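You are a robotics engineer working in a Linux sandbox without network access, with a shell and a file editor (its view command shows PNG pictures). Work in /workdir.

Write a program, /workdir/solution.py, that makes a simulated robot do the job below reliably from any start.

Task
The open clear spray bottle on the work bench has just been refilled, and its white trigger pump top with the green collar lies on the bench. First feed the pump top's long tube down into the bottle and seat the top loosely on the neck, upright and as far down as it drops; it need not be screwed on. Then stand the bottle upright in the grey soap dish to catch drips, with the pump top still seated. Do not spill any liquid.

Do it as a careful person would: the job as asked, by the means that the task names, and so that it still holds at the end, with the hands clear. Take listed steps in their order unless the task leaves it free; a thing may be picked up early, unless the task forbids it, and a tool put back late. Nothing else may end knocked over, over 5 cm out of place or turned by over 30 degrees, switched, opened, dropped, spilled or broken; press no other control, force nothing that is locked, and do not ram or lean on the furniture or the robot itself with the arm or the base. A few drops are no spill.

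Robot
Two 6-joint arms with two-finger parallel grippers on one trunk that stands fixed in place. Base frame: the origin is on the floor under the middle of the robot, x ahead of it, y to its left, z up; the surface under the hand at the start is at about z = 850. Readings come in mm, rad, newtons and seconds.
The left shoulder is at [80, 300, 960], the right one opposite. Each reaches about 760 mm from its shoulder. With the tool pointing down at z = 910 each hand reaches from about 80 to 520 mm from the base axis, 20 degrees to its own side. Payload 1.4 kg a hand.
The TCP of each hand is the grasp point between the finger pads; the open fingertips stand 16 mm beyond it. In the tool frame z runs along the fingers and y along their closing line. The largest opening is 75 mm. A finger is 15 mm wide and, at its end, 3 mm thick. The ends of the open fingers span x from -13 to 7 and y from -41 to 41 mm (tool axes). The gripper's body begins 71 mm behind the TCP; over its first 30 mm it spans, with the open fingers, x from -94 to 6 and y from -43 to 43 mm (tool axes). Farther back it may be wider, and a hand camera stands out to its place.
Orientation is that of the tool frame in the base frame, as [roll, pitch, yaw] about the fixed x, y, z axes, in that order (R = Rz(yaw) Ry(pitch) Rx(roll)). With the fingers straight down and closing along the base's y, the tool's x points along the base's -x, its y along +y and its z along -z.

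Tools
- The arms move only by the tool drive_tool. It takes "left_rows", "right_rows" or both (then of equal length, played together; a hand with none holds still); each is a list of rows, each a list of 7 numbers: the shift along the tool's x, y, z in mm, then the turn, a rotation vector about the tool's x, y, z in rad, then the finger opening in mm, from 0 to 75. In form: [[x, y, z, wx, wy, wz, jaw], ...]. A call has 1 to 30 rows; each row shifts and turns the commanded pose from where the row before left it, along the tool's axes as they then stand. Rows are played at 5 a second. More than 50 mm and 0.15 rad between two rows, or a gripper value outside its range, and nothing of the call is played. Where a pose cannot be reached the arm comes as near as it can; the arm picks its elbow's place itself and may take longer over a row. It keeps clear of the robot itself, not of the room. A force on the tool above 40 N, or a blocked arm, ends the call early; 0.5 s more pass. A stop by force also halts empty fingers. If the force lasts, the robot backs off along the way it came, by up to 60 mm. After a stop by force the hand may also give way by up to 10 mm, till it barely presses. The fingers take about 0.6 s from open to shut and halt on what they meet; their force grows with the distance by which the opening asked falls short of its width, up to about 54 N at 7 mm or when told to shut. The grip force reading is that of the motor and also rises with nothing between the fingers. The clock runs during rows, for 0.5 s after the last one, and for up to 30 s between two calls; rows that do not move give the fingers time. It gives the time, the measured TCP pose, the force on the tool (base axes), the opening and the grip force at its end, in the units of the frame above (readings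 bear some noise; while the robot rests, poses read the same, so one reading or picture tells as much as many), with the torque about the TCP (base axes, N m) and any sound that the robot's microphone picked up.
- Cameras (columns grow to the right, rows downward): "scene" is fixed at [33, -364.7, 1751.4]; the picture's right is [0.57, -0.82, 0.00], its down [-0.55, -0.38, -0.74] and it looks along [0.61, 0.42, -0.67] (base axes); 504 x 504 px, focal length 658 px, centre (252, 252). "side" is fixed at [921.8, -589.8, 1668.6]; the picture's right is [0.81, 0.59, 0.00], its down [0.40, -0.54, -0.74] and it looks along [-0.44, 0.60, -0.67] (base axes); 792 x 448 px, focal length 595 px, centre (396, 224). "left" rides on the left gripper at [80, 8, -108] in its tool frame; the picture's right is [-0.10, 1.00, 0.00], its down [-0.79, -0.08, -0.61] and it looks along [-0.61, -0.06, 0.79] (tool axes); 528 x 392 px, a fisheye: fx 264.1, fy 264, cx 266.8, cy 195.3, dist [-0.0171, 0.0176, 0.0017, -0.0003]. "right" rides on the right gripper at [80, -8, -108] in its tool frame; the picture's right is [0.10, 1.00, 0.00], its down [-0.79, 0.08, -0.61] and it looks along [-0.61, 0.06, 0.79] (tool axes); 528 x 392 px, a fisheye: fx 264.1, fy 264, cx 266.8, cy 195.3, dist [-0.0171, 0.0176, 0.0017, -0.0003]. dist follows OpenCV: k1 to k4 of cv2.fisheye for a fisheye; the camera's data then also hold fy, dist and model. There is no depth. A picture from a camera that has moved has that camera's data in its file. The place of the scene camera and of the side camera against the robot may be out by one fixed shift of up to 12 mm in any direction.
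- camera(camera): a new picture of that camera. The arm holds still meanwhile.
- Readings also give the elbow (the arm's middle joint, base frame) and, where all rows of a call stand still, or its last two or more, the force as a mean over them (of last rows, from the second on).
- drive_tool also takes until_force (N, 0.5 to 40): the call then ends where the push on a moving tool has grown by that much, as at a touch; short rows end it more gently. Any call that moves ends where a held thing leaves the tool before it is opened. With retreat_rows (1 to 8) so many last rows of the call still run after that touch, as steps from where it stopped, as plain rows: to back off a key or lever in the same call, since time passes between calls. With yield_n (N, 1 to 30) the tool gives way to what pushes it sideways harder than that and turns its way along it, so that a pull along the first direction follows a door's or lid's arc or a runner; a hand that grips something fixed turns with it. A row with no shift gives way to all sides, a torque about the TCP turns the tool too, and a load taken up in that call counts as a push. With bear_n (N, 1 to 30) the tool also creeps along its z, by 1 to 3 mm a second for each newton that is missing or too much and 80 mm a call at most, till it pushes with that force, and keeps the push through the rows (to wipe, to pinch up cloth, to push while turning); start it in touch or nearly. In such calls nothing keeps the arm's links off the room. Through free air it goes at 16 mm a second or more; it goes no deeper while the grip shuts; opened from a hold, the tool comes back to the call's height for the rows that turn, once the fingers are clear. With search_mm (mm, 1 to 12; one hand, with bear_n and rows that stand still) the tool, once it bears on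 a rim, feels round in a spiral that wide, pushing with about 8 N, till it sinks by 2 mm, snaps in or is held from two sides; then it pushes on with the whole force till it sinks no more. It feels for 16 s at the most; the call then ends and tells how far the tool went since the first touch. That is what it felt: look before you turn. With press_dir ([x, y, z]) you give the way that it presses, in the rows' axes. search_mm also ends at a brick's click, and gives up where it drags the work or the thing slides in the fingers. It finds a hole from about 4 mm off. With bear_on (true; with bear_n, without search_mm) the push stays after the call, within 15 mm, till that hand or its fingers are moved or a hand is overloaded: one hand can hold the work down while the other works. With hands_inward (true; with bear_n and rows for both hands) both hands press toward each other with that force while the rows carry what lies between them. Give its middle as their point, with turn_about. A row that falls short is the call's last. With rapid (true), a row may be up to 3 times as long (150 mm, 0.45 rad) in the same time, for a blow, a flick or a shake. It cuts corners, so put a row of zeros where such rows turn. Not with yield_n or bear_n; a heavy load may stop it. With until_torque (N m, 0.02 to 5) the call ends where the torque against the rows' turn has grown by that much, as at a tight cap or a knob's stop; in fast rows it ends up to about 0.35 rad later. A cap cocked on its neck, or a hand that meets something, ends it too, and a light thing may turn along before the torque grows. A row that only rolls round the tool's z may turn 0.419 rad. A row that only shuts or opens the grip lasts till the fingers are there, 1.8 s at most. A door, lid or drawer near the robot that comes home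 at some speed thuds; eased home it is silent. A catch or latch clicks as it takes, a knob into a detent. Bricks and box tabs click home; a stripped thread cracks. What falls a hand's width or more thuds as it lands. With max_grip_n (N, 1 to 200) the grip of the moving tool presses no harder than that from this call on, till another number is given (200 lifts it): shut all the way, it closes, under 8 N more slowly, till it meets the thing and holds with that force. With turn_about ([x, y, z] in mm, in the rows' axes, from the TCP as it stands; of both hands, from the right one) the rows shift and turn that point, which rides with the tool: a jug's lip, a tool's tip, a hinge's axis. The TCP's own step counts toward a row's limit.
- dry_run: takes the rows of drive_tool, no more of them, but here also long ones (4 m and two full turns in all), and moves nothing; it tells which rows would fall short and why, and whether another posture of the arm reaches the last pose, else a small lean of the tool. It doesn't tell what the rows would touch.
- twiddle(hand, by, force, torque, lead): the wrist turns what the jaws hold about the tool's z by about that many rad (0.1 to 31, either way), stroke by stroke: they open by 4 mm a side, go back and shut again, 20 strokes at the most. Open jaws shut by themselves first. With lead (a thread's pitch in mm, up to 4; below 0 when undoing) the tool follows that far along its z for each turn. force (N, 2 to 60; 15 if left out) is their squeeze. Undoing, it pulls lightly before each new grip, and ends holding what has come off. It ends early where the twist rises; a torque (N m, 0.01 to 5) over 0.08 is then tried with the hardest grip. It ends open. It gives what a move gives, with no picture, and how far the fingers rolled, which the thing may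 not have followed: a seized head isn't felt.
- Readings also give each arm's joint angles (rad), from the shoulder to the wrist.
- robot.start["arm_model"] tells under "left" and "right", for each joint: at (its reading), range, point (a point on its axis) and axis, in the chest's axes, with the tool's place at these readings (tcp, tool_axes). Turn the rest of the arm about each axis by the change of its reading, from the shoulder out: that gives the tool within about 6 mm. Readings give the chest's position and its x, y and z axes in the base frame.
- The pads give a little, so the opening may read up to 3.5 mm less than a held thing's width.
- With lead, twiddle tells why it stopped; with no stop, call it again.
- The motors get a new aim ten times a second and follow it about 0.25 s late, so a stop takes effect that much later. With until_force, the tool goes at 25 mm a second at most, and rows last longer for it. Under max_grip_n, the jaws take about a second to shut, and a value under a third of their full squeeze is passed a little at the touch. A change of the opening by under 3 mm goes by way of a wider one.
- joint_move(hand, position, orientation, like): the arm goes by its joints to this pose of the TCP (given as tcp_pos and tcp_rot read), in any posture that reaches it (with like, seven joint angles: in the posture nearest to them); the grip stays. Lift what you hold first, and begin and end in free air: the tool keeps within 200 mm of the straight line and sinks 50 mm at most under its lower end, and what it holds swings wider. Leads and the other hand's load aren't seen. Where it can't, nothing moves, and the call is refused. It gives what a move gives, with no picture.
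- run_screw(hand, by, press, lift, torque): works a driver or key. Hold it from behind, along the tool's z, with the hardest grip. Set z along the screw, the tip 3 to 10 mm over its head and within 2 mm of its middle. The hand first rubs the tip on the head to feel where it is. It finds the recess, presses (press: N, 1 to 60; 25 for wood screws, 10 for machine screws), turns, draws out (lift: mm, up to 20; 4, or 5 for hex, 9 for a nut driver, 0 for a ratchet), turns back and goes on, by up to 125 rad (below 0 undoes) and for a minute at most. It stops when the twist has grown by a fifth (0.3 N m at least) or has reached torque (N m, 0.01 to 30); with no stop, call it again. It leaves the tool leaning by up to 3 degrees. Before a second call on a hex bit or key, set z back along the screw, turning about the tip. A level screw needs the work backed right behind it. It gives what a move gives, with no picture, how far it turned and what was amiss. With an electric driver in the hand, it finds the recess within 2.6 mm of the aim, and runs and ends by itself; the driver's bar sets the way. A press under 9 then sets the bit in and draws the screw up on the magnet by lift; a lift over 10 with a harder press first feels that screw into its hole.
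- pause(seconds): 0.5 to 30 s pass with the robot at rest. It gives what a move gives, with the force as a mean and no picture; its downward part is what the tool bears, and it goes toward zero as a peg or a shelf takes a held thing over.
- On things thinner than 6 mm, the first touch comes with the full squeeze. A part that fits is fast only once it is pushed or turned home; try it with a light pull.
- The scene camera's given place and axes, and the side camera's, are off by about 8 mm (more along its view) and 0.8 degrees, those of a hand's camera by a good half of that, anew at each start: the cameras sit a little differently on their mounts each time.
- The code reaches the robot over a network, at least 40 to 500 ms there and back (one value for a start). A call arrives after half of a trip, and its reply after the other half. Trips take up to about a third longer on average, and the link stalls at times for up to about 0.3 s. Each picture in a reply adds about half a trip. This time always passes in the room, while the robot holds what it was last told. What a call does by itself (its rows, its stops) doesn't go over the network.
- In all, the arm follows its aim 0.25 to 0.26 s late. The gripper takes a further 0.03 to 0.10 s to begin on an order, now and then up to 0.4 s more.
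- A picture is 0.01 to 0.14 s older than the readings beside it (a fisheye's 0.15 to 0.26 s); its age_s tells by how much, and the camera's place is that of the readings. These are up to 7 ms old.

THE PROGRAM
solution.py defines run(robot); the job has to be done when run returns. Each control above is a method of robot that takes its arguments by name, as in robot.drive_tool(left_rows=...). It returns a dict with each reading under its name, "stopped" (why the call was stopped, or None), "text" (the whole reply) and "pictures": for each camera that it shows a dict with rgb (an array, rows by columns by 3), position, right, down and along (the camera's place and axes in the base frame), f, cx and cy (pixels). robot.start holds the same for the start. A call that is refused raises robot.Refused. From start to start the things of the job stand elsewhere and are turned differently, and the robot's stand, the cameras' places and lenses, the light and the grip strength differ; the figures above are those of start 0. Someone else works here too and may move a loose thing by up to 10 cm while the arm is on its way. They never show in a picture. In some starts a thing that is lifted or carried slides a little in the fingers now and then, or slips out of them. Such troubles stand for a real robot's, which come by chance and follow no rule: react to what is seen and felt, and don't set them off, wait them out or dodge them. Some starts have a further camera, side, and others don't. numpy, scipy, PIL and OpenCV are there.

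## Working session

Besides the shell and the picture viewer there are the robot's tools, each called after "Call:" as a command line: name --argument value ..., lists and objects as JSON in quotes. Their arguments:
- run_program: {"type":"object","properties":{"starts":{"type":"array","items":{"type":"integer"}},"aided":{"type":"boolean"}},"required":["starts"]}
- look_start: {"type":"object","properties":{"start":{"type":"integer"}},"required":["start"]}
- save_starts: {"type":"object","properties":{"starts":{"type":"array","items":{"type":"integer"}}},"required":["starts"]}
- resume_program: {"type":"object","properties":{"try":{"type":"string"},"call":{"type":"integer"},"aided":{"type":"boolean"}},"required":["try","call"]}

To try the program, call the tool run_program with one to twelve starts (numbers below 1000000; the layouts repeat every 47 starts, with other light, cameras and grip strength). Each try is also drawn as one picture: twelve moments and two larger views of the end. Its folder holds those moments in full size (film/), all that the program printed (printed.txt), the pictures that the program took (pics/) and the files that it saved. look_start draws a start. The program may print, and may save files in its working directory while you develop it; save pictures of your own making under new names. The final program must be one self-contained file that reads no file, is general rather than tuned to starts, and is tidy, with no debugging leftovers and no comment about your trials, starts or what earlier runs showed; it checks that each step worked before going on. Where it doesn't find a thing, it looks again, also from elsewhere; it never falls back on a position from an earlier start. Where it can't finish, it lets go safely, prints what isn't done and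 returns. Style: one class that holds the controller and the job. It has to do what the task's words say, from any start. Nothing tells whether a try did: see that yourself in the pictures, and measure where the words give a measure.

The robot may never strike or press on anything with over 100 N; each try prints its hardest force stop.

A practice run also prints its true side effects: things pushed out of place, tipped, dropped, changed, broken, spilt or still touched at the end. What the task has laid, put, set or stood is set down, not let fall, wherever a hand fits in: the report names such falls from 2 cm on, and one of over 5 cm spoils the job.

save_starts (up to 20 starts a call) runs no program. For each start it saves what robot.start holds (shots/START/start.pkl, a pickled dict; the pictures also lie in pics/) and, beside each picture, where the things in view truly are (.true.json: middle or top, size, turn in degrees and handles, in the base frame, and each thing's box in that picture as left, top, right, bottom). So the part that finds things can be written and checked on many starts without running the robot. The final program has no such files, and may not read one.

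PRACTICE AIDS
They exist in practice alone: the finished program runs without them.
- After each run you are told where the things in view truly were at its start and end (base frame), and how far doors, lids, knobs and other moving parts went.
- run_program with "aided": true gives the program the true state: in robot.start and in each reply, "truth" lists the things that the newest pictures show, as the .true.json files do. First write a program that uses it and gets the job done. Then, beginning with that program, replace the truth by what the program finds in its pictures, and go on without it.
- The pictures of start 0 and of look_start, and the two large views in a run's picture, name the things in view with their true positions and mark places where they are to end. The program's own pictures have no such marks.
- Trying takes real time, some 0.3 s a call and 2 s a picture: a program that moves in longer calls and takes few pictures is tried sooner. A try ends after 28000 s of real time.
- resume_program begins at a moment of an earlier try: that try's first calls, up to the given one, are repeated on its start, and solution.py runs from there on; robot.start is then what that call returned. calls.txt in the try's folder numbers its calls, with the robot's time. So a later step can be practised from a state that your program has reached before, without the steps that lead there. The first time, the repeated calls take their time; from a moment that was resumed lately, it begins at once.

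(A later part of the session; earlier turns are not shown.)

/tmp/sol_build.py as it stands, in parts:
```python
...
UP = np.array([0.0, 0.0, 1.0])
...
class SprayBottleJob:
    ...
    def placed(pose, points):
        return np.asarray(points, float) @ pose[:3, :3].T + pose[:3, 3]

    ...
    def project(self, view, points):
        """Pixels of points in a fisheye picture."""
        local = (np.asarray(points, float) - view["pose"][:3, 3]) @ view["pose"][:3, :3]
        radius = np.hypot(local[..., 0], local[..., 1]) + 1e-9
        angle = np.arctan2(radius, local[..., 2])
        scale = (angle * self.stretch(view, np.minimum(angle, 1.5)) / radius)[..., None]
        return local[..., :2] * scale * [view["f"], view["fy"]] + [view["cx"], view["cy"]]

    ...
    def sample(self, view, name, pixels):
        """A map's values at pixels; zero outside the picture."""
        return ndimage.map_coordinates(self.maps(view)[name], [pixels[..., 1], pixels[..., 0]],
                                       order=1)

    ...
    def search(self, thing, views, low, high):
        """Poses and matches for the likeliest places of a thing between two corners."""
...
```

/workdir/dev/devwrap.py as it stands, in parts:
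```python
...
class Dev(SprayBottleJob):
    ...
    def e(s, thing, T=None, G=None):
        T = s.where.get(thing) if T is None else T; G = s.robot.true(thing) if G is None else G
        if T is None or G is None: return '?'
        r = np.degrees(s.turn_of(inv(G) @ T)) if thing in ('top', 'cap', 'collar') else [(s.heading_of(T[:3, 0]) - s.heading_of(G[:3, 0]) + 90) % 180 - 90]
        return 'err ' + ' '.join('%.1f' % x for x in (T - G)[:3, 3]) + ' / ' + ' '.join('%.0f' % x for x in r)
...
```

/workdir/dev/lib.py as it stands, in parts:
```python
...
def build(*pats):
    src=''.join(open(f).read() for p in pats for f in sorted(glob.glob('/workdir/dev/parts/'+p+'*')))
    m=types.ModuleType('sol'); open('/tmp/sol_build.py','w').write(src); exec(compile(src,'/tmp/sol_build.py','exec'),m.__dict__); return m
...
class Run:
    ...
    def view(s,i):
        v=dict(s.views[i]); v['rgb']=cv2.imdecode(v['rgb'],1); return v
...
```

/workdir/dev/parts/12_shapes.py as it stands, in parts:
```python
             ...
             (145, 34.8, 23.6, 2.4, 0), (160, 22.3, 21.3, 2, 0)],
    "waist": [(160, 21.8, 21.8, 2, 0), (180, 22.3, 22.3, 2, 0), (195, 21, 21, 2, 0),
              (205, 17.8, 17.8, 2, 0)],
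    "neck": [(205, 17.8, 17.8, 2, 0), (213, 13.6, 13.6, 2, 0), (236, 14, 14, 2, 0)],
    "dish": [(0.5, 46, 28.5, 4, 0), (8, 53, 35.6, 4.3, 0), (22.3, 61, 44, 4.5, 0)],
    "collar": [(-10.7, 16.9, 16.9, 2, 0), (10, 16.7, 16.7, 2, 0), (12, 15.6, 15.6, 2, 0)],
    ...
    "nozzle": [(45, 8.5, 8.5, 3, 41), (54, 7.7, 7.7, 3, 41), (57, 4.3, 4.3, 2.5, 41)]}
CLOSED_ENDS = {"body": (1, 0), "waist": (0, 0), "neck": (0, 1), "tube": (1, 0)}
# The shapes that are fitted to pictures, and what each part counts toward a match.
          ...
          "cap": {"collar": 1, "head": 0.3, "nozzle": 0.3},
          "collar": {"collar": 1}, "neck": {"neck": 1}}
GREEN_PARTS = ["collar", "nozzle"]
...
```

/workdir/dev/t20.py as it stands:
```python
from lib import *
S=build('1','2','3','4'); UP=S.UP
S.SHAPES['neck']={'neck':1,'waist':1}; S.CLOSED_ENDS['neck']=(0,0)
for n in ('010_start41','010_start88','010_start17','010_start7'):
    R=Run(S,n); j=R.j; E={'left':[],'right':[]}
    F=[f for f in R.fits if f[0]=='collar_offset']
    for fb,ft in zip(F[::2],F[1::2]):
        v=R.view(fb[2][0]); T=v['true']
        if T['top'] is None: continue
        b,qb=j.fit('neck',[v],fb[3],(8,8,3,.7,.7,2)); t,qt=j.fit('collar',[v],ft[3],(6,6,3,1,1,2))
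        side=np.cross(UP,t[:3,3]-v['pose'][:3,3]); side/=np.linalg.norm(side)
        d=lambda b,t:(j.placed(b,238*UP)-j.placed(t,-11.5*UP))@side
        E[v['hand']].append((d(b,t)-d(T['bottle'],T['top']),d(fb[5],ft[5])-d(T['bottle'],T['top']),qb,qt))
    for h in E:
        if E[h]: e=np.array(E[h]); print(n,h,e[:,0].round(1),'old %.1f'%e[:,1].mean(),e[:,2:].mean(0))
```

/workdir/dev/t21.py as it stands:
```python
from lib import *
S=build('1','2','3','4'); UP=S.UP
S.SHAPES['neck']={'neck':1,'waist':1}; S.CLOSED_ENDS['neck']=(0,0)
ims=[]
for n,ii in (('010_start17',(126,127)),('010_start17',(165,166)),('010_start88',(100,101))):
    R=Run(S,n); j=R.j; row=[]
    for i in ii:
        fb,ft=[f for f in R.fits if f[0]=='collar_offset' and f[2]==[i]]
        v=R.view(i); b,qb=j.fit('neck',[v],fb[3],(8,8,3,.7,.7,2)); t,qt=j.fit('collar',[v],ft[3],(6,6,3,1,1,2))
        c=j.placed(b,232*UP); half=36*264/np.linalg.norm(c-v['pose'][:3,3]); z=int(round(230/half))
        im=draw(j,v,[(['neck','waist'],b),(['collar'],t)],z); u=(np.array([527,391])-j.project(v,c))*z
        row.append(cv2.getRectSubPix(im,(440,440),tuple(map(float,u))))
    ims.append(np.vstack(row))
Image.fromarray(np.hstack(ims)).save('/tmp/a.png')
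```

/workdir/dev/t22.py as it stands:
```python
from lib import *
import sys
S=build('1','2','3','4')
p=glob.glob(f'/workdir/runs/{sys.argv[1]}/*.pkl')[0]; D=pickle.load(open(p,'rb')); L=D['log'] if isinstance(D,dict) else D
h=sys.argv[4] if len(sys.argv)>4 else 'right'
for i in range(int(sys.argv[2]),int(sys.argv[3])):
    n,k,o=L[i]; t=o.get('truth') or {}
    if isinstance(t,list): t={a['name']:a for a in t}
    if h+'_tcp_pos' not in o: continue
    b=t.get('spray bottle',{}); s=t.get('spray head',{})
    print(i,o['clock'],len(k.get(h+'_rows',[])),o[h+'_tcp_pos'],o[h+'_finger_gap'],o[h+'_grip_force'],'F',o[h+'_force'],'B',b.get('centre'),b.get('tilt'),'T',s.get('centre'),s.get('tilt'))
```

Call:
run_program --starts '[0,47,94,141,188]' --aided true

```text
start 0: the program ran to its end; ended at 207 s after 123 calls; force stops 0; side effects: none; picture: runs/013_start0/film.png
truly, at the start (base frame, mm): spray head middle [512.0, -205.0, 883.0], turned -91.0 degrees; spray bottle middle [735.0, -159.0, 969.0], turned -121.0 degrees; soap dish middle [735.0, 2.0, 862.0], turned 143.0 degrees; trigger middle [511.0, -298.0, 868.0], turned to -0.0 degrees (shut 0.0, open 19.0); spray nozzle middle [511.0, -332.0, 859.0], turned to 90.0 degrees (shut 0.0, open 90.0); middle bench drawer middle [571.0, -270.0, 712.0], slid to 0.0 (shut 0.0, open 340.0); left bench drawer middle [571.0, 257.0, 712.0], slid to 0.0 (shut 0.0, open 340.0); scouring sponge middle [700.0, 300.0, 865.0]; measuring jug middle [754.0, -520.0, 922.0], turned -120.0 degrees
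truly, at the end (base frame, mm): spray head middle [512.0, -205.0, 883.0], turned -91.0 degrees; spray bottle middle [744.0, -152.0, 969.0], turned -130.0 degrees; soap dish middle [735.0, 2.0, 862.0], turned 143.0 degrees; trigger middle [511.0, -298.0, 868.0], turned to -0.0 degrees (shut 0.0, open 19.0); vial cap middle [920.0, -200.0, 904.0], turned -90.0 degrees; oil vial middle [920.0, -200.0, 879.0], turned -90.0 degrees; spray nozzle middle [511.0, -332.0, 859.0], turned to 90.0 degrees (shut 0.0, open 90.0); funnel middle [900.0, 20.0, 912.0], turned -90.0 degrees; middle bench drawer middle [571.0, -270.0, 712.0], slid to 0.0 (shut 0.0, open 340.0); plastic tumbler middle [933.0, -380.0, 896.0], turned -90.0 degrees; measuring jug middle [754.0, -520.0, 922.0], turned -120.0 degrees
truly, parts that move: trigger turns from 0 (shut) to 19 (open) degrees: -0 at the start, -0 to -0 on the way, -0 at the end; spray nozzle turns from 0 (shut) to 90 (open) degrees: 90 at the start, 90 to 90 on the way, 90 at the end; middle bench drawer slides from 0 (shut) to 340 (open) mm: 0 at the start, 0 to 0 on the way, 0 at the end; left bench drawer slides from 0 (shut) to 340 (open) mm: 0 at the start, 0 to 0 on the way, 0 at the end; utility room light switch turns from -7 (shut) to 7 (open) degrees: 7 at the start, 7 to 7 on the way, 7 at the end; bathroom light switch turns from -7 (shut) to 7 (open) degrees: 7 at the start, 7 to 7 on the way, 7 at the end

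start 47: the program ran to its end; ended at 186 s after 122 calls; force stops 0; side effects: none; picture: runs/013_start47/film.png
truly, at the start (base frame, mm): spray head middle [512.0, -205.0, 883.0], turned -91.0 degrees; spray bottle middle [735.0, -159.0, 969.0], turned -121.0 degrees; soap dish middle [735.0, 2.0, 862.0], turned 143.0 degrees; trigger middle [511.0, -298.0, 868.0], turned to -0.0 degrees (shut 0.0, open 19.0); spray nozzle middle [511.0, -332.0, 859.0], turned to 90.0 degrees (shut 0.0, open 90.0); middle bench drawer middle [571.0, -270.0, 712.0], slid to 0.0 (shut 0.0, open 340.0); left bench drawer middle [571.0, 257.0, 712.0], slid to 0.0 (shut 0.0, open 340.0); scouring sponge middle [700.0, 300.0, 865.0]; measuring jug middle [754.0, -520.0, 922.0], turned -120.0 degrees
truly, at the end (base frame, mm): spray head middle [512.0, -205.0, 883.0], turned -91.0 degrees; spray bottle middle [740.0, -152.0, 969.0], turned -130.0 degrees; soap dish middle [735.0, 2.0, 862.0], turned 143.0 degrees; trigger middle [511.0, -298.0, 868.0], turned to -0.0 degrees (shut 0.0, open 19.0); vial cap middle [920.0, -200.0, 904.0], turned -90.0 degrees; oil vial middle [920.0, -200.0, 879.0], turned -90.0 degrees; utility room light switch middle [113.0, 533.0, 1203.0], turned to 7.0 degrees (shut -7.0, open 7.0); bathroom light switch middle [86.0, 533.0, 1203.0], turned to 7.0 degrees (shut -7.0, open 7.0); funnel middle [900.0, 20.0, 912.0], turned -90.0 degrees; middle bench drawer middle [571.0, -270.0, 712.0], slid to 0.0 (shut 0.0, open 340.0); plastic tumbler middle [933.0, -380.0, 896.0], turned -90.0 degrees; measuring jug middle [754.0, -520.0, 922.0], turned -120.0 degrees
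truly, parts that move: trigger turns from 0 (shut) to 19 (open) degrees: -0 at the start, -0 to -0 on the way, -0 at the end; spray nozzle turns from 0 (shut) to 90 (open) degrees: 90 at the start, 90 to 90 on the way, 90 at the end; middle bench drawer slides from 0 (shut) to 340 (open) mm: 0 at the start, 0 to 0 on the way, 0 at the end; left bench drawer slides from 0 (shut) to 340 (open) mm: 0 at the start, 0 to 0 on the way, 0 at the end; utility room light switch turns from -7 (shut) to 7 (open) degrees: 7 at the start, 7 to 7 on the way, 7 at the end; bathroom light switch turns from -7 (shut) to 7 (open) degrees: 7 at the start, 7 to 7 on the way, 7 at the end

start 94: the program ran to its end; ended at 170 s after 114 calls; force stops 0; side effects: none; picture: runs/013_start94/film.png
truly, at the start (base frame, mm): spray head middle [512.0, -205.0, 883.0], turned -91.0 degrees; spray bottle middle [735.0, -159.0, 969.0], turned -121.0 degrees; soap dish middle [735.0, 2.0, 862.0], turned 143.0 degrees; trigger middle [511.0, -298.0, 868.0], turned to -0.0 degrees (shut 0.0, open 19.0); spray nozzle middle [511.0, -332.0, 859.0], turned to 90.0 degrees (shut 0.0, open 90.0); middle bench drawer middle [571.0, -270.0, 712.0], slid to 0.0 (shut 0.0, open 340.0); left bench drawer middle [571.0, 257.0, 712.0], slid to 0.0 (shut 0.0, open 340.0); scouring sponge middle [700.0, 300.0, 865.0]; measuring jug middle [754.0, -520.0, 922.0], turned -120.0 degrees
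truly, at the end (base frame, mm): spray head middle [512.0, -205.0, 883.0], turned -91.0 degrees; spray bottle middle [725.0, -121.0, 969.0], turned -127.0 degrees; soap dish middle [735.0, 2.0, 862.0], turned 143.0 degrees; utility room light switch middle [113.0, 533.0, 1203.0], turned to 7.0 degrees (shut -7.0, open 7.0); trigger middle [511.0, -298.0, 868.0], turned to -0.0 degrees (shut 0.0, open 19.0); vial cap middle [920.0, -200.0, 904.0], turned -90.0 degrees; bathroom light switch middle [86.0, 533.0, 1203.0], turned to 7.0 degrees (shut -7.0, open 7.0); spray nozzle middle [511.0, -332.0, 859.0], turned to 90.0 degrees (shut 0.0, open 90.0); oil vial middle [920.0, -200.0, 879.0], turned -90.0 degrees; funnel middle [900.0, 20.0, 912.0], turned -90.0 degrees; middle bench drawer middle [571.0, -270.0, 712.0], slid to 0.0 (shut 0.0, open 340.0); plastic tumbler middle [933.0, -380.0, 896.0], turned -90.0 degrees; measuring jug middle [754.0, -520.0, 922.0], turned -120.0 degrees
truly, parts that move: trigger turns from 0 (shut) to 19 (open) degrees: -0 at the start, -0 to -0 on the way, -0 at the end; spray nozzle turns from 0 (shut) to 90 (open) degrees: 90 at the start, 90 to 90 on the way, 90 at the end; middle bench drawer slides from 0 (shut) to 340 (open) mm: 0 at the start, 0 to 0 on the way, 0 at the end; left bench drawer slides from 0 (shut) to 340 (open) mm: 0 at the start, 0 to 0 on the way, 0 at the end; utility room light switch turns from -7 (shut) to 7 (open) degrees: 7 at the start, 7 to 7 on the way, 7 at the end; bathroom light switch turns from -7 (shut) to 7 (open) degrees: 7 at the start, 7 to 7 on the way, 7 at the end

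start 141: the program ran to its end; ended at 189 s after 133 calls; force stops 0; side effects: none; picture: runs/013_start141/film.png
truly, at the start (base frame, mm): spray head middle [512.0, -205.0, 883.0], turned -91.0 degrees; spray bottle middle [735.0, -159.0, 969.0], turned -121.0 degrees; soap dish middle [735.0, 2.0, 862.0], turned 143.0 degrees; trigger middle [511.0, -298.0, 868.0], turned to -0.0 degrees (shut 0.0, open 19.0); spray nozzle middle [511.0, -332.0, 859.0], turned to 90.0 degrees (shut 0.0, open 90.0); middle bench drawer middle [571.0, -270.0, 712.0], slid to 0.0 (shut 0.0, open 340.0); left bench drawer middle [571.0, 257.0, 712.0], slid to 0.0 (shut 0.0, open 340.0); scouring sponge middle [700.0, 300.0, 865.0]; measuring jug middle [754.0, -520.0, 922.0], turned -120.0 degrees
truly, at the end (base frame, mm): spray head middle [512.0, -205.0, 883.0], turned -91.0 degrees; spray bottle middle [748.0, -152.0, 969.0], turned -131.0 degrees; soap dish middle [735.0, 2.0, 862.0], turned 143.0 degrees; trigger middle [511.0, -298.0, 868.0], turned to -0.0 degrees (shut 0.0, open 19.0); vial cap middle [920.0, -200.0, 904.0], turned -90.0 degrees; oil vial middle [920.0, -200.0, 879.0], turned -90.0 degrees; spray nozzle middle [511.0, -332.0, 859.0], turned to 90.0 degrees (shut 0.0, open 90.0); bathroom light switch middle [86.0, 533.0, 1203.0], turned to 7.0 degrees (shut -7.0, open 7.0); funnel middle [900.0, 20.0, 912.0], turned -90.0 degrees; middle bench drawer middle [571.0, -270.0, 712.0], slid to 0.0 (shut 0.0, open 340.0); plastic tumbler middle [933.0, -380.0, 896.0], turned -90.0 degrees; measuring jug middle [754.0, -520.0, 922.0], turned -120.0 degrees
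truly, parts that move: trigger turns from 0 (shut) to 19 (open) degrees: -0 at the start, -0 to -0 on the way, -0 at the end; spray nozzle turns from 0 (shut) to 90 (open) degrees: 90 at the start, 90 to 90 on the way, 90 at the end; middle bench drawer slides from 0 (shut) to 340 (open) mm: 0 at the start, 0 to 0 on the way, 0 at the end; left bench drawer slides from 0 (shut) to 340 (open) mm: 0 at the start, 0 to 0 on the way, 0 at the end; bathroom light switch turns from -7 (shut) to 7 (open) degrees: 7 at the start, 7 to 7 on the way, 7 at the end; utility room light switch turns from -7 (shut) to 7 (open) degrees: 7 at the start, 7 to 7 on the way, 7 at the end

start 188: the program ran to its end; ended at 202 s after 131 calls; force stops 0; side effects: none; picture: runs/013_start188/film.png
truly, at the start (base frame, mm): spray head middle [512.0, -205.0, 883.0], turned -91.0 degrees; spray bottle middle [735.0, -159.0, 969.0], turned -121.0 degrees; soap dish middle [735.0, 2.0, 862.0], turned 143.0 degrees; trigger middle [511.0, -298.0, 868.0], turned to -0.0 degrees (shut 0.0, open 19.0); spray nozzle middle [511.0, -332.0, 859.0], turned to 90.0 degrees (shut 0.0, open 90.0); middle bench drawer middle [571.0, -270.0, 712.0], slid to 0.0 (shut 0.0, open 340.0); left bench drawer middle [571.0, 257.0, 712.0], slid to 0.0 (shut 0.0, open 340.0); scouring sponge middle [700.0, 300.0, 865.0]; measuring jug middle [754.0, -520.0, 922.0], turned -120.0 degrees
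truly, at the end (base frame, mm): spray head middle [512.0, -205.0, 883.0], turned -91.0 degrees; spray bottle middle [747.0, -147.0, 969.0], turned -128.0 degrees; soap dish middle [735.0, 2.0, 862.0], turned 143.0 degrees; vial cap middle [920.0, -200.0, 904.0], turned -90.0 degrees; trigger middle [511.0, -298.0, 868.0], turned to -0.0 degrees (shut 0.0, open 19.0); oil vial middle [920.0, -200.0, 879.0], turned -90.0 degrees; spray nozzle middle [511.0, -332.0, 859.0], turned to 90.0 degrees (shut 0.0, open 90.0); utility room light switch middle [113.0, 533.0, 1203.0], turned to 7.0 degrees (shut -7.0, open 7.0); bathroom light switch middle [86.0, 533.0, 1203.0], turned to 7.0 degrees (shut -7.0, open 7.0); funnel middle [900.0, 20.0, 912.0], turned -90.0 degrees; middle bench drawer middle [571.0, -270.0, 712.0], slid to 0.0 (shut 0.0, open 340.0); plastic tumbler middle [933.0, -380.0, 896.0], turned -90.0 degrees; measuring jug middle [754.0, -520.0, 922.0], turned -120.0 degrees
truly, parts that move: trigger turns from 0 (shut) to 19 (open) degrees: -0 at the start, -0 to -0 on the way, -0 at the end; spray nozzle turns from 0 (shut) to 90 (open) degrees: 90 at the start, 90 to 90 on the way, 90 at the end; middle bench drawer slides from 0 (shut) to 340 (open) mm: 0 at the start, 0 to 0 on the way, 0 at the end; left bench drawer slides from 0 (shut) to 340 (open) mm: 0 at the start, 0 to 0 on the way, 0 at the end; utility room light switch turns from -7 (shut) to 7 (open) degrees: 7 at the start, 7 to 7 on the way, 7 at the end; bathroom light switch turns from -7 (shut) to 7 (open) degrees: 7 at the start, 7 to 7 on the way, 7 at the end
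```

```bash
cd /workdir/runs; for s in 013*; do echo == $s; grep -E "TRIAL|!!|Error" $s/dbg.txt | cut -d' ' -f3- | cut -c1-170 ; done
```

```text
== 013_start0
18 41.6/16/0/51 41.6/16/2/54 41.6/16/14/54 41.6/16/25/53 41.6/16/18/54 41.6/16/21/54 41.6/16/28/53 41.6/16/28/53 41.6/16/20/53 41.6/17/0/53 
18 41.6/16/0/51 41.6/16/1/53 41.6/16/15/54 41.6/16/28/54 41.6/16/17/54 41.6/16/23/54 41.6/16/33/53 41.6/16/24/52 41.6/16/23/53 41.6/16/0/52 
200 41.3/54/0/52 41.3/54/1/54 25.7/37/0/104 
200 40.8/54/0/52 40.8/54/1/54 40.8/54/16/55 40.8/54/26/55 40.8/54/19/55 40.8/54/21/55 40.8/54/30/53 40.8/54/28/53 40.8/54/21/54 40.8/54/0/54 
18 41.0/15/0/51 40.8/14/1/53 40.8/14/17/55 40.8/14/22/54 40.8/14/19/54 40.8/14/22/54 40.8/15/33/54 40.8/14/27/52 40.8/15/21/53 40.8/14/0/53 
200 40.8/54/0/52 40.8/54/0/54 40.8/54/15/55 40.8/54/25/54 40.8/54/18/54 40.8/53/21/55 40.8/53/33/53 40.8/54/25/52 40.8/54/24/52 40.8/54/0/53 
== 013_start141
18 41.5/16/0/52 41.5/16/1/53 41.5/15/17/55 41.5/16/20/54 41.5/16/21/55 41.5/16/20/54 41.5/15/30/53 41.5/16/26/52 41.5/16/21/53 41.5/16/0/53 
18 41.1/16/0/51 41.1/15/0/54 41.1/15/18/54 41.1/16/19/54 41.1/15/19/54 41.1/15/21/54 41.1/15/26/53 41.1/15/32/53 41.1/16/20/53 41.1/15/0/52 
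200 41.1/54/0/51 41.1/54/0/54 40.8/54/16/54 40.8/54/22/54 40.8/54/18/54 40.8/54/21/54 40.8/54/30/52 40.8/54/25/52 40.8/54/22/52 40.8/53/0/53 
200 40.8/54/0/51 40.8/54/1/53 40.8/54/18/55 40.8/54/23/55 40.8/54/19/54 40.8/54/23/54 40.8/54/33/52 40.8/54/21/52 40.8/55/23/53 40.8/54/1/52 
18 42.5/15/0/50 41.1/16/0/54 41.1/15/16/54 41.1/15/19/54 41.1/16/20/53 41.1/16/21/54 41.1/15/28/53 41.1/15/28/53 41.1/15/20/52 41.1/16/0/52 
200 40.8/54/0/51 40.8/54/1/53 40.8/54/17/54 40.8/54/13/54 40.8/54/21/54 40.8/54/21/54 40.8/54/30/53 40.8/54/23/52 40.8/54/22/52 40.8/54/0/52 
== 013_start188
18 41.4/16/0/51 41.4/15/2/53 41.4/15/13/54 41.4/15/24/53 41.4/15/20/54 41.4/15/20/54 41.4/15/33/53 41.4/15/20/53 41.4/15/23/53 41.4/14/0/52 
18 41.4/17/0/51 41.4/16/1/53 41.4/16/17/54 41.4/16/24/54 41.4/16/21/54 41.4/16/21/54 41.4/16/33/52 41.4/16/22/53 41.4/16/22/53 41.4/17/0/53 
200 41.0/54/0/52 41.0/54/0/54 41.0/54/15/54 41.0/54/24/54 41.0/54/18/55 41.0/54/22/54 41.0/54/35/53 41.0/54/18/53 41.0/54/21/53 41.0/54/0/53 
200 41.0/54/0/51 41.0/53/2/53 40.7/53/14/54 40.7/53/26/53 40.7/53/16/54 40.7/53/24/54 40.7/52/35/53 40.7/53/24/53 40.7/52/21/53 40.7/53/0/53 
18 41.0/15/0/51 41.0/15/2/53 41.0/16/15/54 41.0/15/21/54 41.0/15/19/54 41.0/15/22/54 41.0/15/32/54 41.0/15/24/52 41.0/16/22/53 41.0/15/0/53 
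200 40.7/54/0/52 40.7/54/2/53 40.7/54/14/54 40.7/54/32/53 40.7/54/16/54 40.7/54/20/54 40.7/54/26/53 40.7/54/30/52 40.7/54/20/53 40.7/54/0/53 
== 013_start47
18 41.6/15/0/51 41.4/15/1/53 41.4/15/16/54 41.4/15/24/54 41.4/15/20/54 41.4/15/20/54 41.4/15/31/53 41.4/15/27/53 41.4/15/21/52 41.4/15/0/52 
18 41.4/15/0/51 41.4/15/1/53 41.4/15/19/54 41.4/15/19/53 41.4/15/21/54 41.4/15/21/54 41.4/15/34/53 41.4/15/25/52 40.9/18/20/54 40.9/18/1/53 
200 40.7/55/0/51 40.7/54/0/54 40.7/54/15/54 40.7/53/24/54 40.7/54/17/54 40.7/54/22/54 40.7/54/31/53 40.7/54/23/52 40.7/54/22/53 40.7/54/0/53 
200 40.7/54/0/51 40.7/54/0/53 25.2/54/0/104 
18 40.9/14/0/51 40.9/15/0/54 40.9/14/17/54 40.9/15/20/53 40.9/14/17/54 40.9/15/19/54 40.9/16/29/53 40.9/15/26/53 40.9/15/22/52 40.9/14/0/53 
200 40.9/53/0/51 40.7/53/0/54 40.7/54/17/53 40.7/54/19/54 40.7/54/17/54 40.7/53/20/53 40.7/53/26/53 40.1/50/27/54 40.1/50/19/54 40.1/50/1/54 
== 013_start94
18 41.3/16/0/52 41.3/16/2/54 41.3/16/13/55 41.3/15/23/54 41.3/15/19/54 41.3/16/20/54 41.3/16/37/53 41.3/15/20/53 41.3/16/25/53 41.3/16/0/53 
  !! stopped in row 3 (right hand): the held thing left the tool; the commanded pose is now the measured one ['stopped in row 3 (right hand): the held thing left the tool
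18 41.3/16/0/51 41.3/16/1/53 41.3/15/13/54 
200 41.0/53/0/51 41.0/53/1/53 41.0/53/18/54 40.3/54/0/85 40.3/54/0/85 40.3/54/0/84 40.3/54/0/83 40.3/54/0/83 40.3/54/0/83 40.3/54/0/81 
200 40.8/54/0/51 40.8/53/2/53 40.8/52/18/54 40.8/53/20/54 40.8/53/20/54 40.8/53/21/54 40.8/53/31/53 40.6/51/23/56 40.6/51/20/56 40.6/52/0/56 
18 41.0/16/0/51 40.8/16/0/54 40.8/16/15/54 40.8/16/24/54 40.8/15/22/54 40.8/15/20/54 40.8/15/26/54 40.8/16/29/53 40.8/16/22/53 40.8/16/0/53 
200 41.0/54/0/51 41.0/54/0/54 41.0/53/16/53 25.4/55/0/105 
```

```bash
cd /workdir/dev; grep -n "left the tool" ../runs/013_start94/dbg.txt | cut -c1-420 | head -1; n=$(grep "!!" ../runs/013_start94/dbg.txt | head -1 | cut -d' ' -f1); python3 t22.py 013_start94 $((n-3)) $((n+4)) | sed 's/ T .*//'
```

```text
3:53    !! stopped in row 3 (right hand): the held thing left the tool; the commanded pose is now the measured one ['stopped in row 3 (right hand): the held thing left the tool; the commanded pose is now the measured one']
50 70.6 3 [742.0, -155.8, 1022.2] 41.3 15.8 F [-6.1, -1.9, 0.5] B [737.0, -158.0, 969.0] 0
51 72.8 8 [742.3, -155.9, 1025.2] 41.3 15.8 F [-1.0, -0.1, -1.5] B [737.0, -158.0, 970.0] 0
52 74.2 4 [744.1, -156.7, 1038.3] 41.3 15.0 F [0.0, 0.1, -4.9] B [738.0, -157.0, 982.0] 0
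53 76.0 3 [733.3, -141.9, 1083.5] 26.2 11.2 F [-1.1, -0.3, -0.3] B [731.0, -144.0, 970.0] 2
54 77.0 2 [733.2, -141.6, 1083.3] 25.9 16.3 F [0.0, -0.2, -0.1] B [731.0, -144.0, 970.0] 2
55 78.3 2 [733.0, -140.9, 1083.5] 74.9 0.1 F [1.4, 0.5, 0.1] B [734.0, -145.0, 969.0] 0
56 80.3 7 [664.8, -154.3, 1079.1] 74.9 0.0 F [4.8, 0.6, -0.1] B [734.0, -145.0, 969.0] 0
```

```bash
cd /workdir/dev; cat > t23.py <<'E'
from lib import *
S=build('1','2','3','4'); UP=S.UP
zs=np.array([150,156,162,170,180,188,194,200,204,208,212,216,222,228,234]); print(zs*1.)
for n in ('010_start41','010_start88','010_start17','010_start7'):
    R=Run(S,n); j=R.j; A=[]
    F=[f for f in R.fits if f[0]=='collar_offset' and f[1]=='neck']
    for f in F[:3]:
        v=R.view(f[2][0]); c=v['true']['bottle'][:3,3]; s=np.cross(c-v['pose'][:3,3],UP); s/=np.linalg.norm(s)
        x=np.arange(-36,36,.1); P=c+x[None,:,None]*s+np.arange(145,242,.5)[:,None,None]*UP
        A.append(j.sample(v,'tint',j.project(v,P)))
    a=cv2.GaussianBlur(np.clip(A[0],-.02,.07),(0,0),sigmaX=6,sigmaY=2.5); g=np.gradient(a,axis=1); r=[]
    for z in zs:
        k=int((z-145)*2); m=np.interp(z,[150,160,195,205,213],[26,22,21,18,13.7])
        l=x[(g[k]*(abs(x+m)<5)).argmax()]; rr=x[(-g[k]*(abs(x-m)<5)).argmax()]; r.append((rr-l)/2)
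    print(np.round(r,1),n,(v['pose'][:3,3]-c).round())
E
python3 t23.py; grep -vE "stops so far|collar_off" ../runs/008_start19/dbg.txt | cut -c1-200 | sed -n 5,22p
```

```text
[150. 156. 162. 170. 180. 188. 194. 200. 204. 208. 212. 216. 222. 228. 234.]
[26.3 27.4 -8.4 -7.3 -7.6 21.5 20.4 19.8 18.2 15.9 14.  13.7 14.4 14.5 14.7] 010_start41 [-74. 198. 192.]
[25.7 24.1 20.5 21.3 21.5 21.3 21.3 20.5 19.3 18.5 15.4 14.1 13.7 13.7 13.6] 010_start88 [  9. 218. 187.]
[28.1 26.2 -5.5 21.1 22.9 23.5 22.9 23.1 22.4 18.5 15.  14.4 13.5 13.1 14.5] 010_start17 [-123.  214.  180.]
[22.7 23.2 21.8 21.1 19.4 22.3 21.9 21.8 21.4 19.9 16.4 14.7 13.9 14.5 14.4] 010_start7 [-153.  191.  184.]
42 map_clutter (np.float64(355.0), 241)
42 plan_feeding right [352.   19.4  13. ]
46 confirm top err 0.4 -1.1 -1.3 / -0 0 -1 moved 2.3 q 0.82 0.81
50 settle [-1.4  1.2 -1.5] 0.6
52 confirm top err 0.7 -1.7 -0.5 / 0 0 -1 moved 1.6 q 0.80 0.80
56 confirm top err 1.0 -2.0 -0.2 / 0 -0 -1 moved 1.0 q 0.77 0.78
57 pick top right gap 31.6 [  0.1   0.1 -11.9] [ -1.6   7.6 -24.3] err 1.4 -1.5 -1.1 / -4 -1 -7
59 lift 110 err 1.5 -0.3 -0.2 / -3 -1 -7
61 check_hold [ -0.5   0.1 -12.7] [  3.1   6.8 -14.6] err 1.1 -0.7 0.7 / 1 -1 3 q 0.74
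63 lift 110 err 0.9 -1.3 -0.1 / 1 -1 3
68 settle [-0.5  0.  -2.1] 0.3
69 lower -2.4 TRUE bottle [716. -68. 850.] tilt 0 top-b [-247.2    9.3   50.2] tilt 80
72 release TRUE bottle [716. -68. 850.] tilt 0 top-b [-249.9    9.7   48.1] tilt 79
72 advance False t=87.6
83 locate bottle True [718.1 -69.2 846.1] err 2.1 -1.2 -3.9 / -4 q 0.84
83 locate dish True [691.   99.8 848.1] err 0.0 0.8 -1.9 / -0 q 0.82
83 locate_top True [467.1 -58.2 896.4] err 1.0 0.1 -1.7 / 0 0 -2 depth -1.0 q 0.81 0.81
83 map_clutter (np.float64(355.0), 255)
```

```bash
cd /workdir/dev; python3 - <<'E'
s=open('parts/10_head.py').read()
s=s.replace('''    "waist": [(160, 21.8, 21.8, 2, 0), (180, 22.3, 22.3, 2, 0), (195, 21, 21, 2, 0),
              (205, 17.8, 17.8, 2, 0)],
    "neck": [(205, 17.8, 17.8, 2, 0), (213, 13.6, 13.6, 2, 0), (236, 14, 14, 2, 0)],
''','''    "waist": [(160, 21.6, 21.6, 2, 0), (182, 22.2, 22.2, 2, 0), (194, 21.6, 21.6, 2, 0),
              (201, 20.2, 20.2, 2, 0), (207, 17.6, 17.6, 2, 0), (211, 14.4, 14.4, 2, 0)],
    "neck": [(216, 13.7, 13.7, 2, 0), (236, 14.1, 14.1, 2, 0)],
''').replace('"neck": (0, 1)','"neck": (0, 0)').replace('"neck": {"neck": 1}}','"neck": {"neck": 1, "waist": 1}}')
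open('parts/10_head.py','w').write(s)
E
python3 t20.py; python3 t21.py
```

```text
010_start41 left [ 0.3 -0.2  0.3 -0.   1.1  0.2 -0.1  0.3  0.2  0.8  0.5] old -1.8 [0.52 0.76]
010_start41 right [-0.4 -0.4 -0.1 -0.1 -0.3 -0.   0.3 -0.6 -0.4 -0.5 -0.3] old -0.8 [0.72 0.7 ]
010_start88 left [ 0.7  1.   1.   0.7  0.9  0.   0.3 -0.3 -0.2 -0.1  0.5] old -0.2 [0.79 0.76]
010_start88 right [-0.5 -0.9 -1.1 -1.  -0.6 -0.5 -0.3 -0.8 -0.1  0.7 -0.6] old -2.0 [0.74 0.65]
010_start17 left [ 0.5 -0.1 -1.3  0.4 -0.1 -2.3 -0.1 -0.2 -0.6 -1.9 -1.1 -2.5 -2.2] old -1.9 [0.64 0.67]
010_start17 right [-0.8 -1.  -1.3 -1.3 -1.4 -1.6 -0.6 -1.2 -1.4 -1.1 -1.  -1.3 -1.6] old -0.7 [0.66 0.56]
010_start7 left [-0.2  0.   0.3  1.   0.6  0.5] old -0.4 [0.69 0.76]
010_start7 right [-0.6 -0.4 -0.5 -0.3 -0.2 -0.5] old -0.3 [0.72 0.68]
```

View /tmp/a.png

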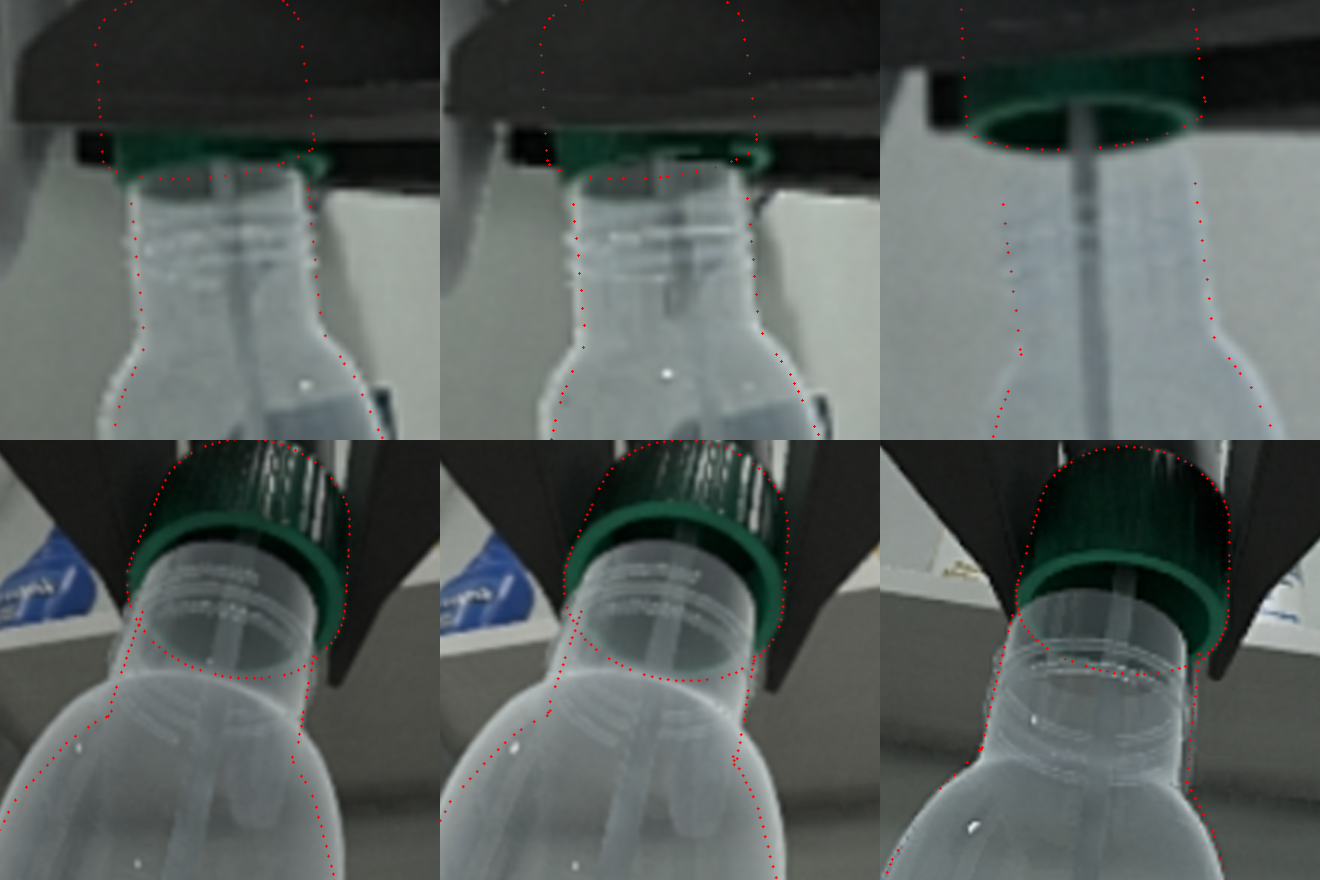

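```bash
cd /workdir/dev; grep -n '"waist"' parts/*; python3 - <<'E'
s=open('parts/12_shapes.py').read()
a='''    "waist": [(160, 21.8, 21.8, 2, 0), (180, 22.3, 22.3, 2, 0), (195, 21, 21, 2, 0),
              (205, 17.8, 17.8, 2, 0)],
    "neck": [(205, 17.8, 17.8, 2, 0), (213, 13.6, 13.6, 2, 0), (236, 14, 14, 2, 0)],
'''
assert a in s
s=s.replace(a,'''    "waist": [(160, 21.6, 21.6, 2, 0), (182, 22.2, 22.2, 2, 0), (194, 21.6, 21.6, 2, 0),
              (201, 20.2, 20.2, 2, 0), (207, 17.6, 17.6, 2, 0), (211, 14.4, 14.4, 2, 0)],
    "neck": [(216, 13.7, 13.7, 2, 0), (236, 14.1, 14.1, 2, 0)],
''').replace('"neck": (0, 1)','"neck": (0, 0)').replace('"neck": {"neck": 1}}','"neck": {"neck": 1, "waist": 1}}')
open('parts/12_shapes.py','w').write(s)
E
cat > ed.py <<'E'
import glob
def rep(a,b):
    hits=[f for f in glob.glob('/workdir/dev/parts/*') if a in open(f).read()]
    assert len(hits)==1 and open(hits[0]).read().count(a)==1,(hits,a[:70])
    s=open(hits[0]).read(); open(hits[0],'w').write(s.replace(a,b))
def method(name,text):
    """replace a whole method (text may hold several, or be empty)"""
    import re
    for f in glob.glob('/workdir/dev/parts/*'):
        s=open(f).read(); m=re.search(r'(    @staticmethod\n)?    def %s\(.*\n(?:        .*\n|\n(?=        ))*'%name,s)
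        if m:
            t=text.strip('\n'); open(f,'w').write(s[:m.start()]+t+'\n'+s[m.end():] if t else s[:m.start()-1]+s[m.end():]); return
    raise KeyError(name)
E
python3 t20.py; python3 t21.py
```

```text
parts/12_shapes.py:18:    "waist": [(160, 21.8, 21.8, 2, 0), (180, 22.3, 22.3, 2, 0), (195, 21, 21, 2, 0),
parts/12_shapes.py:29:CLOSED_ENDS = {"body": (1, 0), "waist": (0, 0), "neck": (0, 1), "tube": (1, 0)}
parts/12_shapes.py:31:SHAPES = {"bottle": {"body": 1, "waist": 0.5, "neck": 0.3}, "dish": {"dish": 1},
010_start41 left [ 0.6 -0.2  0.5  0.1  1.1  0.3  0.   0.3  0.3  0.9  0.5] old -1.8 [0.5  0.76]
010_start41 right [-0.6 -0.5 -0.1 -0.2 -0.3  0.   0.3 -0.6 -0.5 -0.6 -0.5] old -0.8 [0.71 0.7 ]
010_start88 left [ 0.7  1.   1.1  0.7  0.9  0.1  0.4 -0.3 -0.3 -0.1  0.5] old -0.2 [0.8  0.76]
010_start88 right [-0.5 -0.8 -1.  -1.  -0.5 -0.4 -0.1 -0.7 -0.4 -0.1 -0.4] old -2.0 [0.76 0.65]
010_start17 left [ 0.4 -0.2 -1.4  0.2 -0.1 -2.2 -0.  -0.2 -0.6 -1.8 -1.  -2.6 -2.2] old -1.9 [0.65 0.67]
010_start17 right [-0.6 -1.  -1.3 -1.4 -1.4 -1.4 -0.8 -1.3 -1.3 -0.9 -0.9 -1.2 -1.2] old -0.7 [0.68 0.56]
010_start7 left [-0.3 -0.2  0.1  1.   0.4  0.5] old -0.4 [0.72 0.76]
010_start7 right [-0.7 -0.5 -0.6 -0.5 -0.3 -0.6] old -0.3 [0.73 0.68]
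```

View /tmp/a.png

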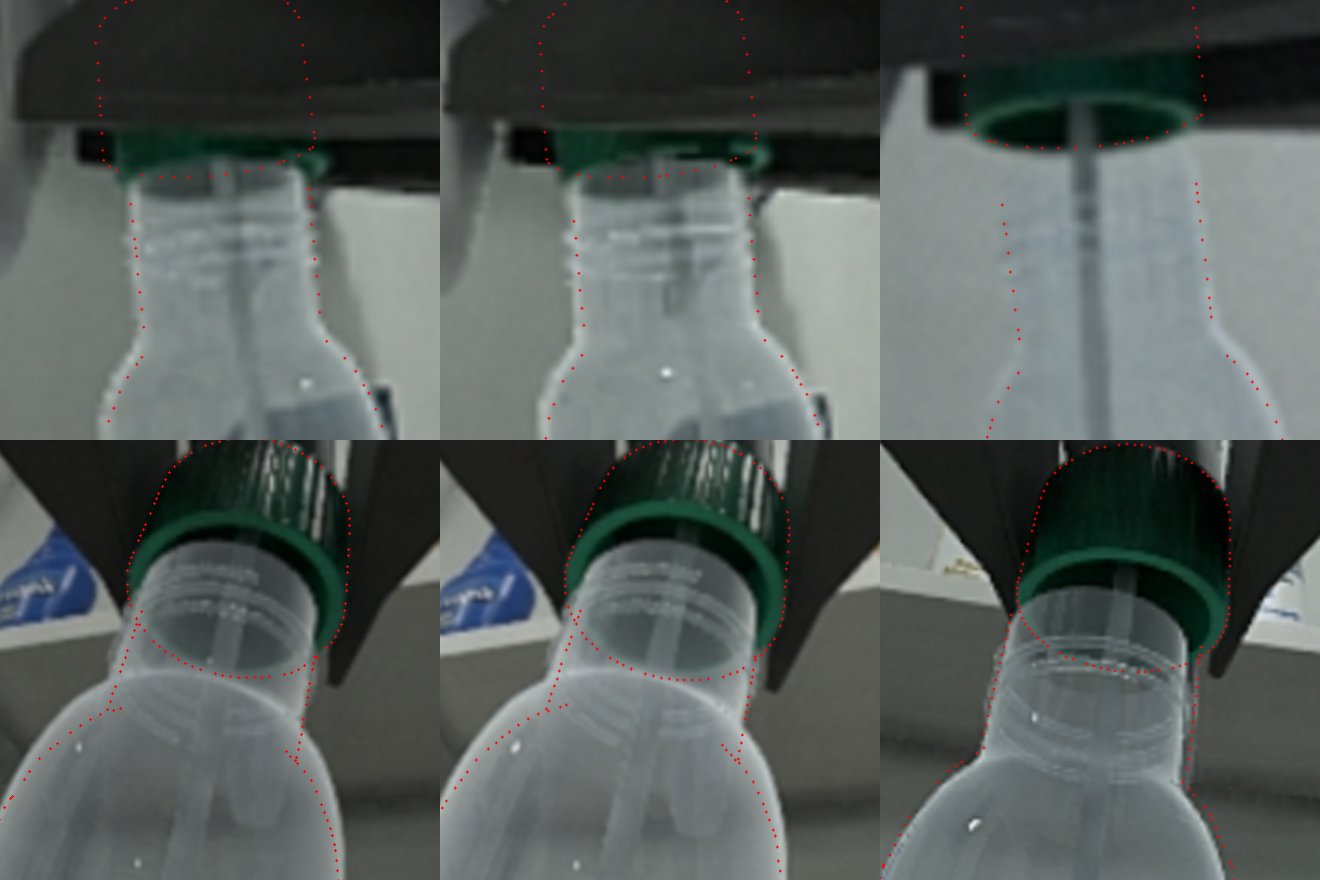

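```bash
cd /workdir/dev; cat > t20.py <<'E'
from lib import *
from scipy import ndimage, signal
S=build('1','2','3','4'); UP=S.UP
def middle(j,v,pose,side,name,zs,radii,lim):
    x=np.arange(-36,36.1,.2)
    P=j.placed(pose,np.outer(zs,UP))[:,None]+x[:,None]*side
    a=np.clip(j.sample(v,name,j.project(v,P)),*lim)
    g=ndimage.gaussian_filter(a,(1,3),order=(0,1))
    c=np.arange(-50,51)[:,None]+180; r=np.arange(radii[0]*5,radii[1]*5)
    sc=(np.maximum(g[:,c-r],0)*np.maximum(-g[:,c+r],0)).sum((0,2))
    return x[c[sc.argmax(),0]],sc.max()/(sc.mean()+1e-12)
for n in ('010_start41','010_start88','010_start17','010_start7'):
    R=Run(S,n); j=R.j; E={'left':[],'right':[]}
    F=[f for f in R.fits if f[0]=='collar_offset']
    for fb,ft in zip(F[::2],F[1::2]):
        v=R.view(fb[2][0]); T=v['true']; b,t=fb[3],ft[3]
        if T['top'] is None: continue
        side=np.cross(UP,t[:3,3]-v['pose'][:3,3]); side/=np.linalg.norm(side)
        xb,qb=middle(j,v,b,side,'tint',np.arange(185,232),(12,24),(-.03,.08)); xt,qt=middle(j,v,t,side,'green',np.arange(-16,-3),(15,19),(0,.06))
        d=lambda b,t:(j.placed(b,238*UP)-j.placed(t,-11.5*UP))@side
        E[v['hand']].append((d(b,t)+xb-xt-d(T['bottle'],T['top']),xt,qb,qt))
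    for h in E:
        if E[h]: e=np.array(E[h]); print(n,h,e[:,0].round(1),'xt sd %.1f'%e[:,1].std(),e[:,2:].mean(0))
E
python3 t20.py
```

```text
010_start41 left [ 0.6  0.3 -0.5 -0.2  0.4 -0.4 -0.2  0.2  0.2  1.   0.5] xt sd 0.5 [4.37 7.9 ]
010_start41 right [ 0.3 -0.2  0.4  0.2 -0.2  0.4  0.4 -0.   0.2 -0.1 -0.2] xt sd 0.1 [ 5.71 13.26]
010_start88 left [ 0.5  0.9  0.7  0.7  0.5  0.2  0.1 -0.4 -0.4 -0.   0.4] xt sd 0.6 [4.85 7.14]
010_start88 right [1.3 1.  1.1 0.5 1.7 1.2 1.6 1.2 1.  1.4 1.4] xt sd 0.2 [ 6.37 14.17]
010_start17 left [-0.3 -0.6 -0.5 -0.  -0.5  0.1  0.  -0.7  0.4  0.1  0.6  0.5  0.5] xt sd 1.3 [3.01 5.98]
010_start17 right [-0.3 -0.3 -0.5 -0.3 -0.5 -0.5 -0.3 -0.4 -0.5 -0.4 -0.5 -0.5 -0.7] xt sd 0.5 [ 6.99 14.17]
010_start7 left [-1.1 -0.8 -0.7 -0.2 -0.3 -0.9] xt sd 0.4 [2.8  7.38]
010_start7 right [-0.6 -0.9 -0.7 -0.6 -0.6 -0.7] xt sd 0.2 [ 7.35 14.57]
```

```bash
cd /workdir/dev; for r in "165,232" "180,210"; do sed "s/np.arange(185,232)/np.arange($r)/; s/e\[:,0\].round(1),'xt sd %.1f'%e\[:,1\].std()/'%.1f %.1f'%(e[:,0].mean(),e[:,0].std())/" t20.py > t20b.py; python3 t20b.py; done
```

```text
010_start41 left 0.2 0.5 [4.3 7.9]
010_start41 right 0.3 0.3 [ 5.54 13.26]
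010_start88 left 0.1 0.4 [4.87 7.14]
010_start88 right 1.4 0.3 [ 7.08 14.17]
010_start17 left 0.1 0.4 [2.75 5.98]
010_start17 right -0.3 0.2 [ 6.86 14.17]
010_start7 left -0.5 0.2 [2.64 7.38]
010_start7 right -0.7 0.2 [ 7.29 14.57]
010_start41 left 0.3 0.4 [3.8 7.9]
010_start41 right 0.8 0.2 [ 6.47 13.26]
010_start88 left 0.1 0.4 [4.45 7.14]
010_start88 right 1.4 0.2 [10.19 14.17]
010_start17 left -0.8 1.5 [2.51 5.98]
010_start17 right -0.5 0.1 [ 6.2  14.17]
010_start7 left -1.2 0.3 [2.83 7.38]
010_start7 right -0.8 0.1 [ 8.4  14.57]
```

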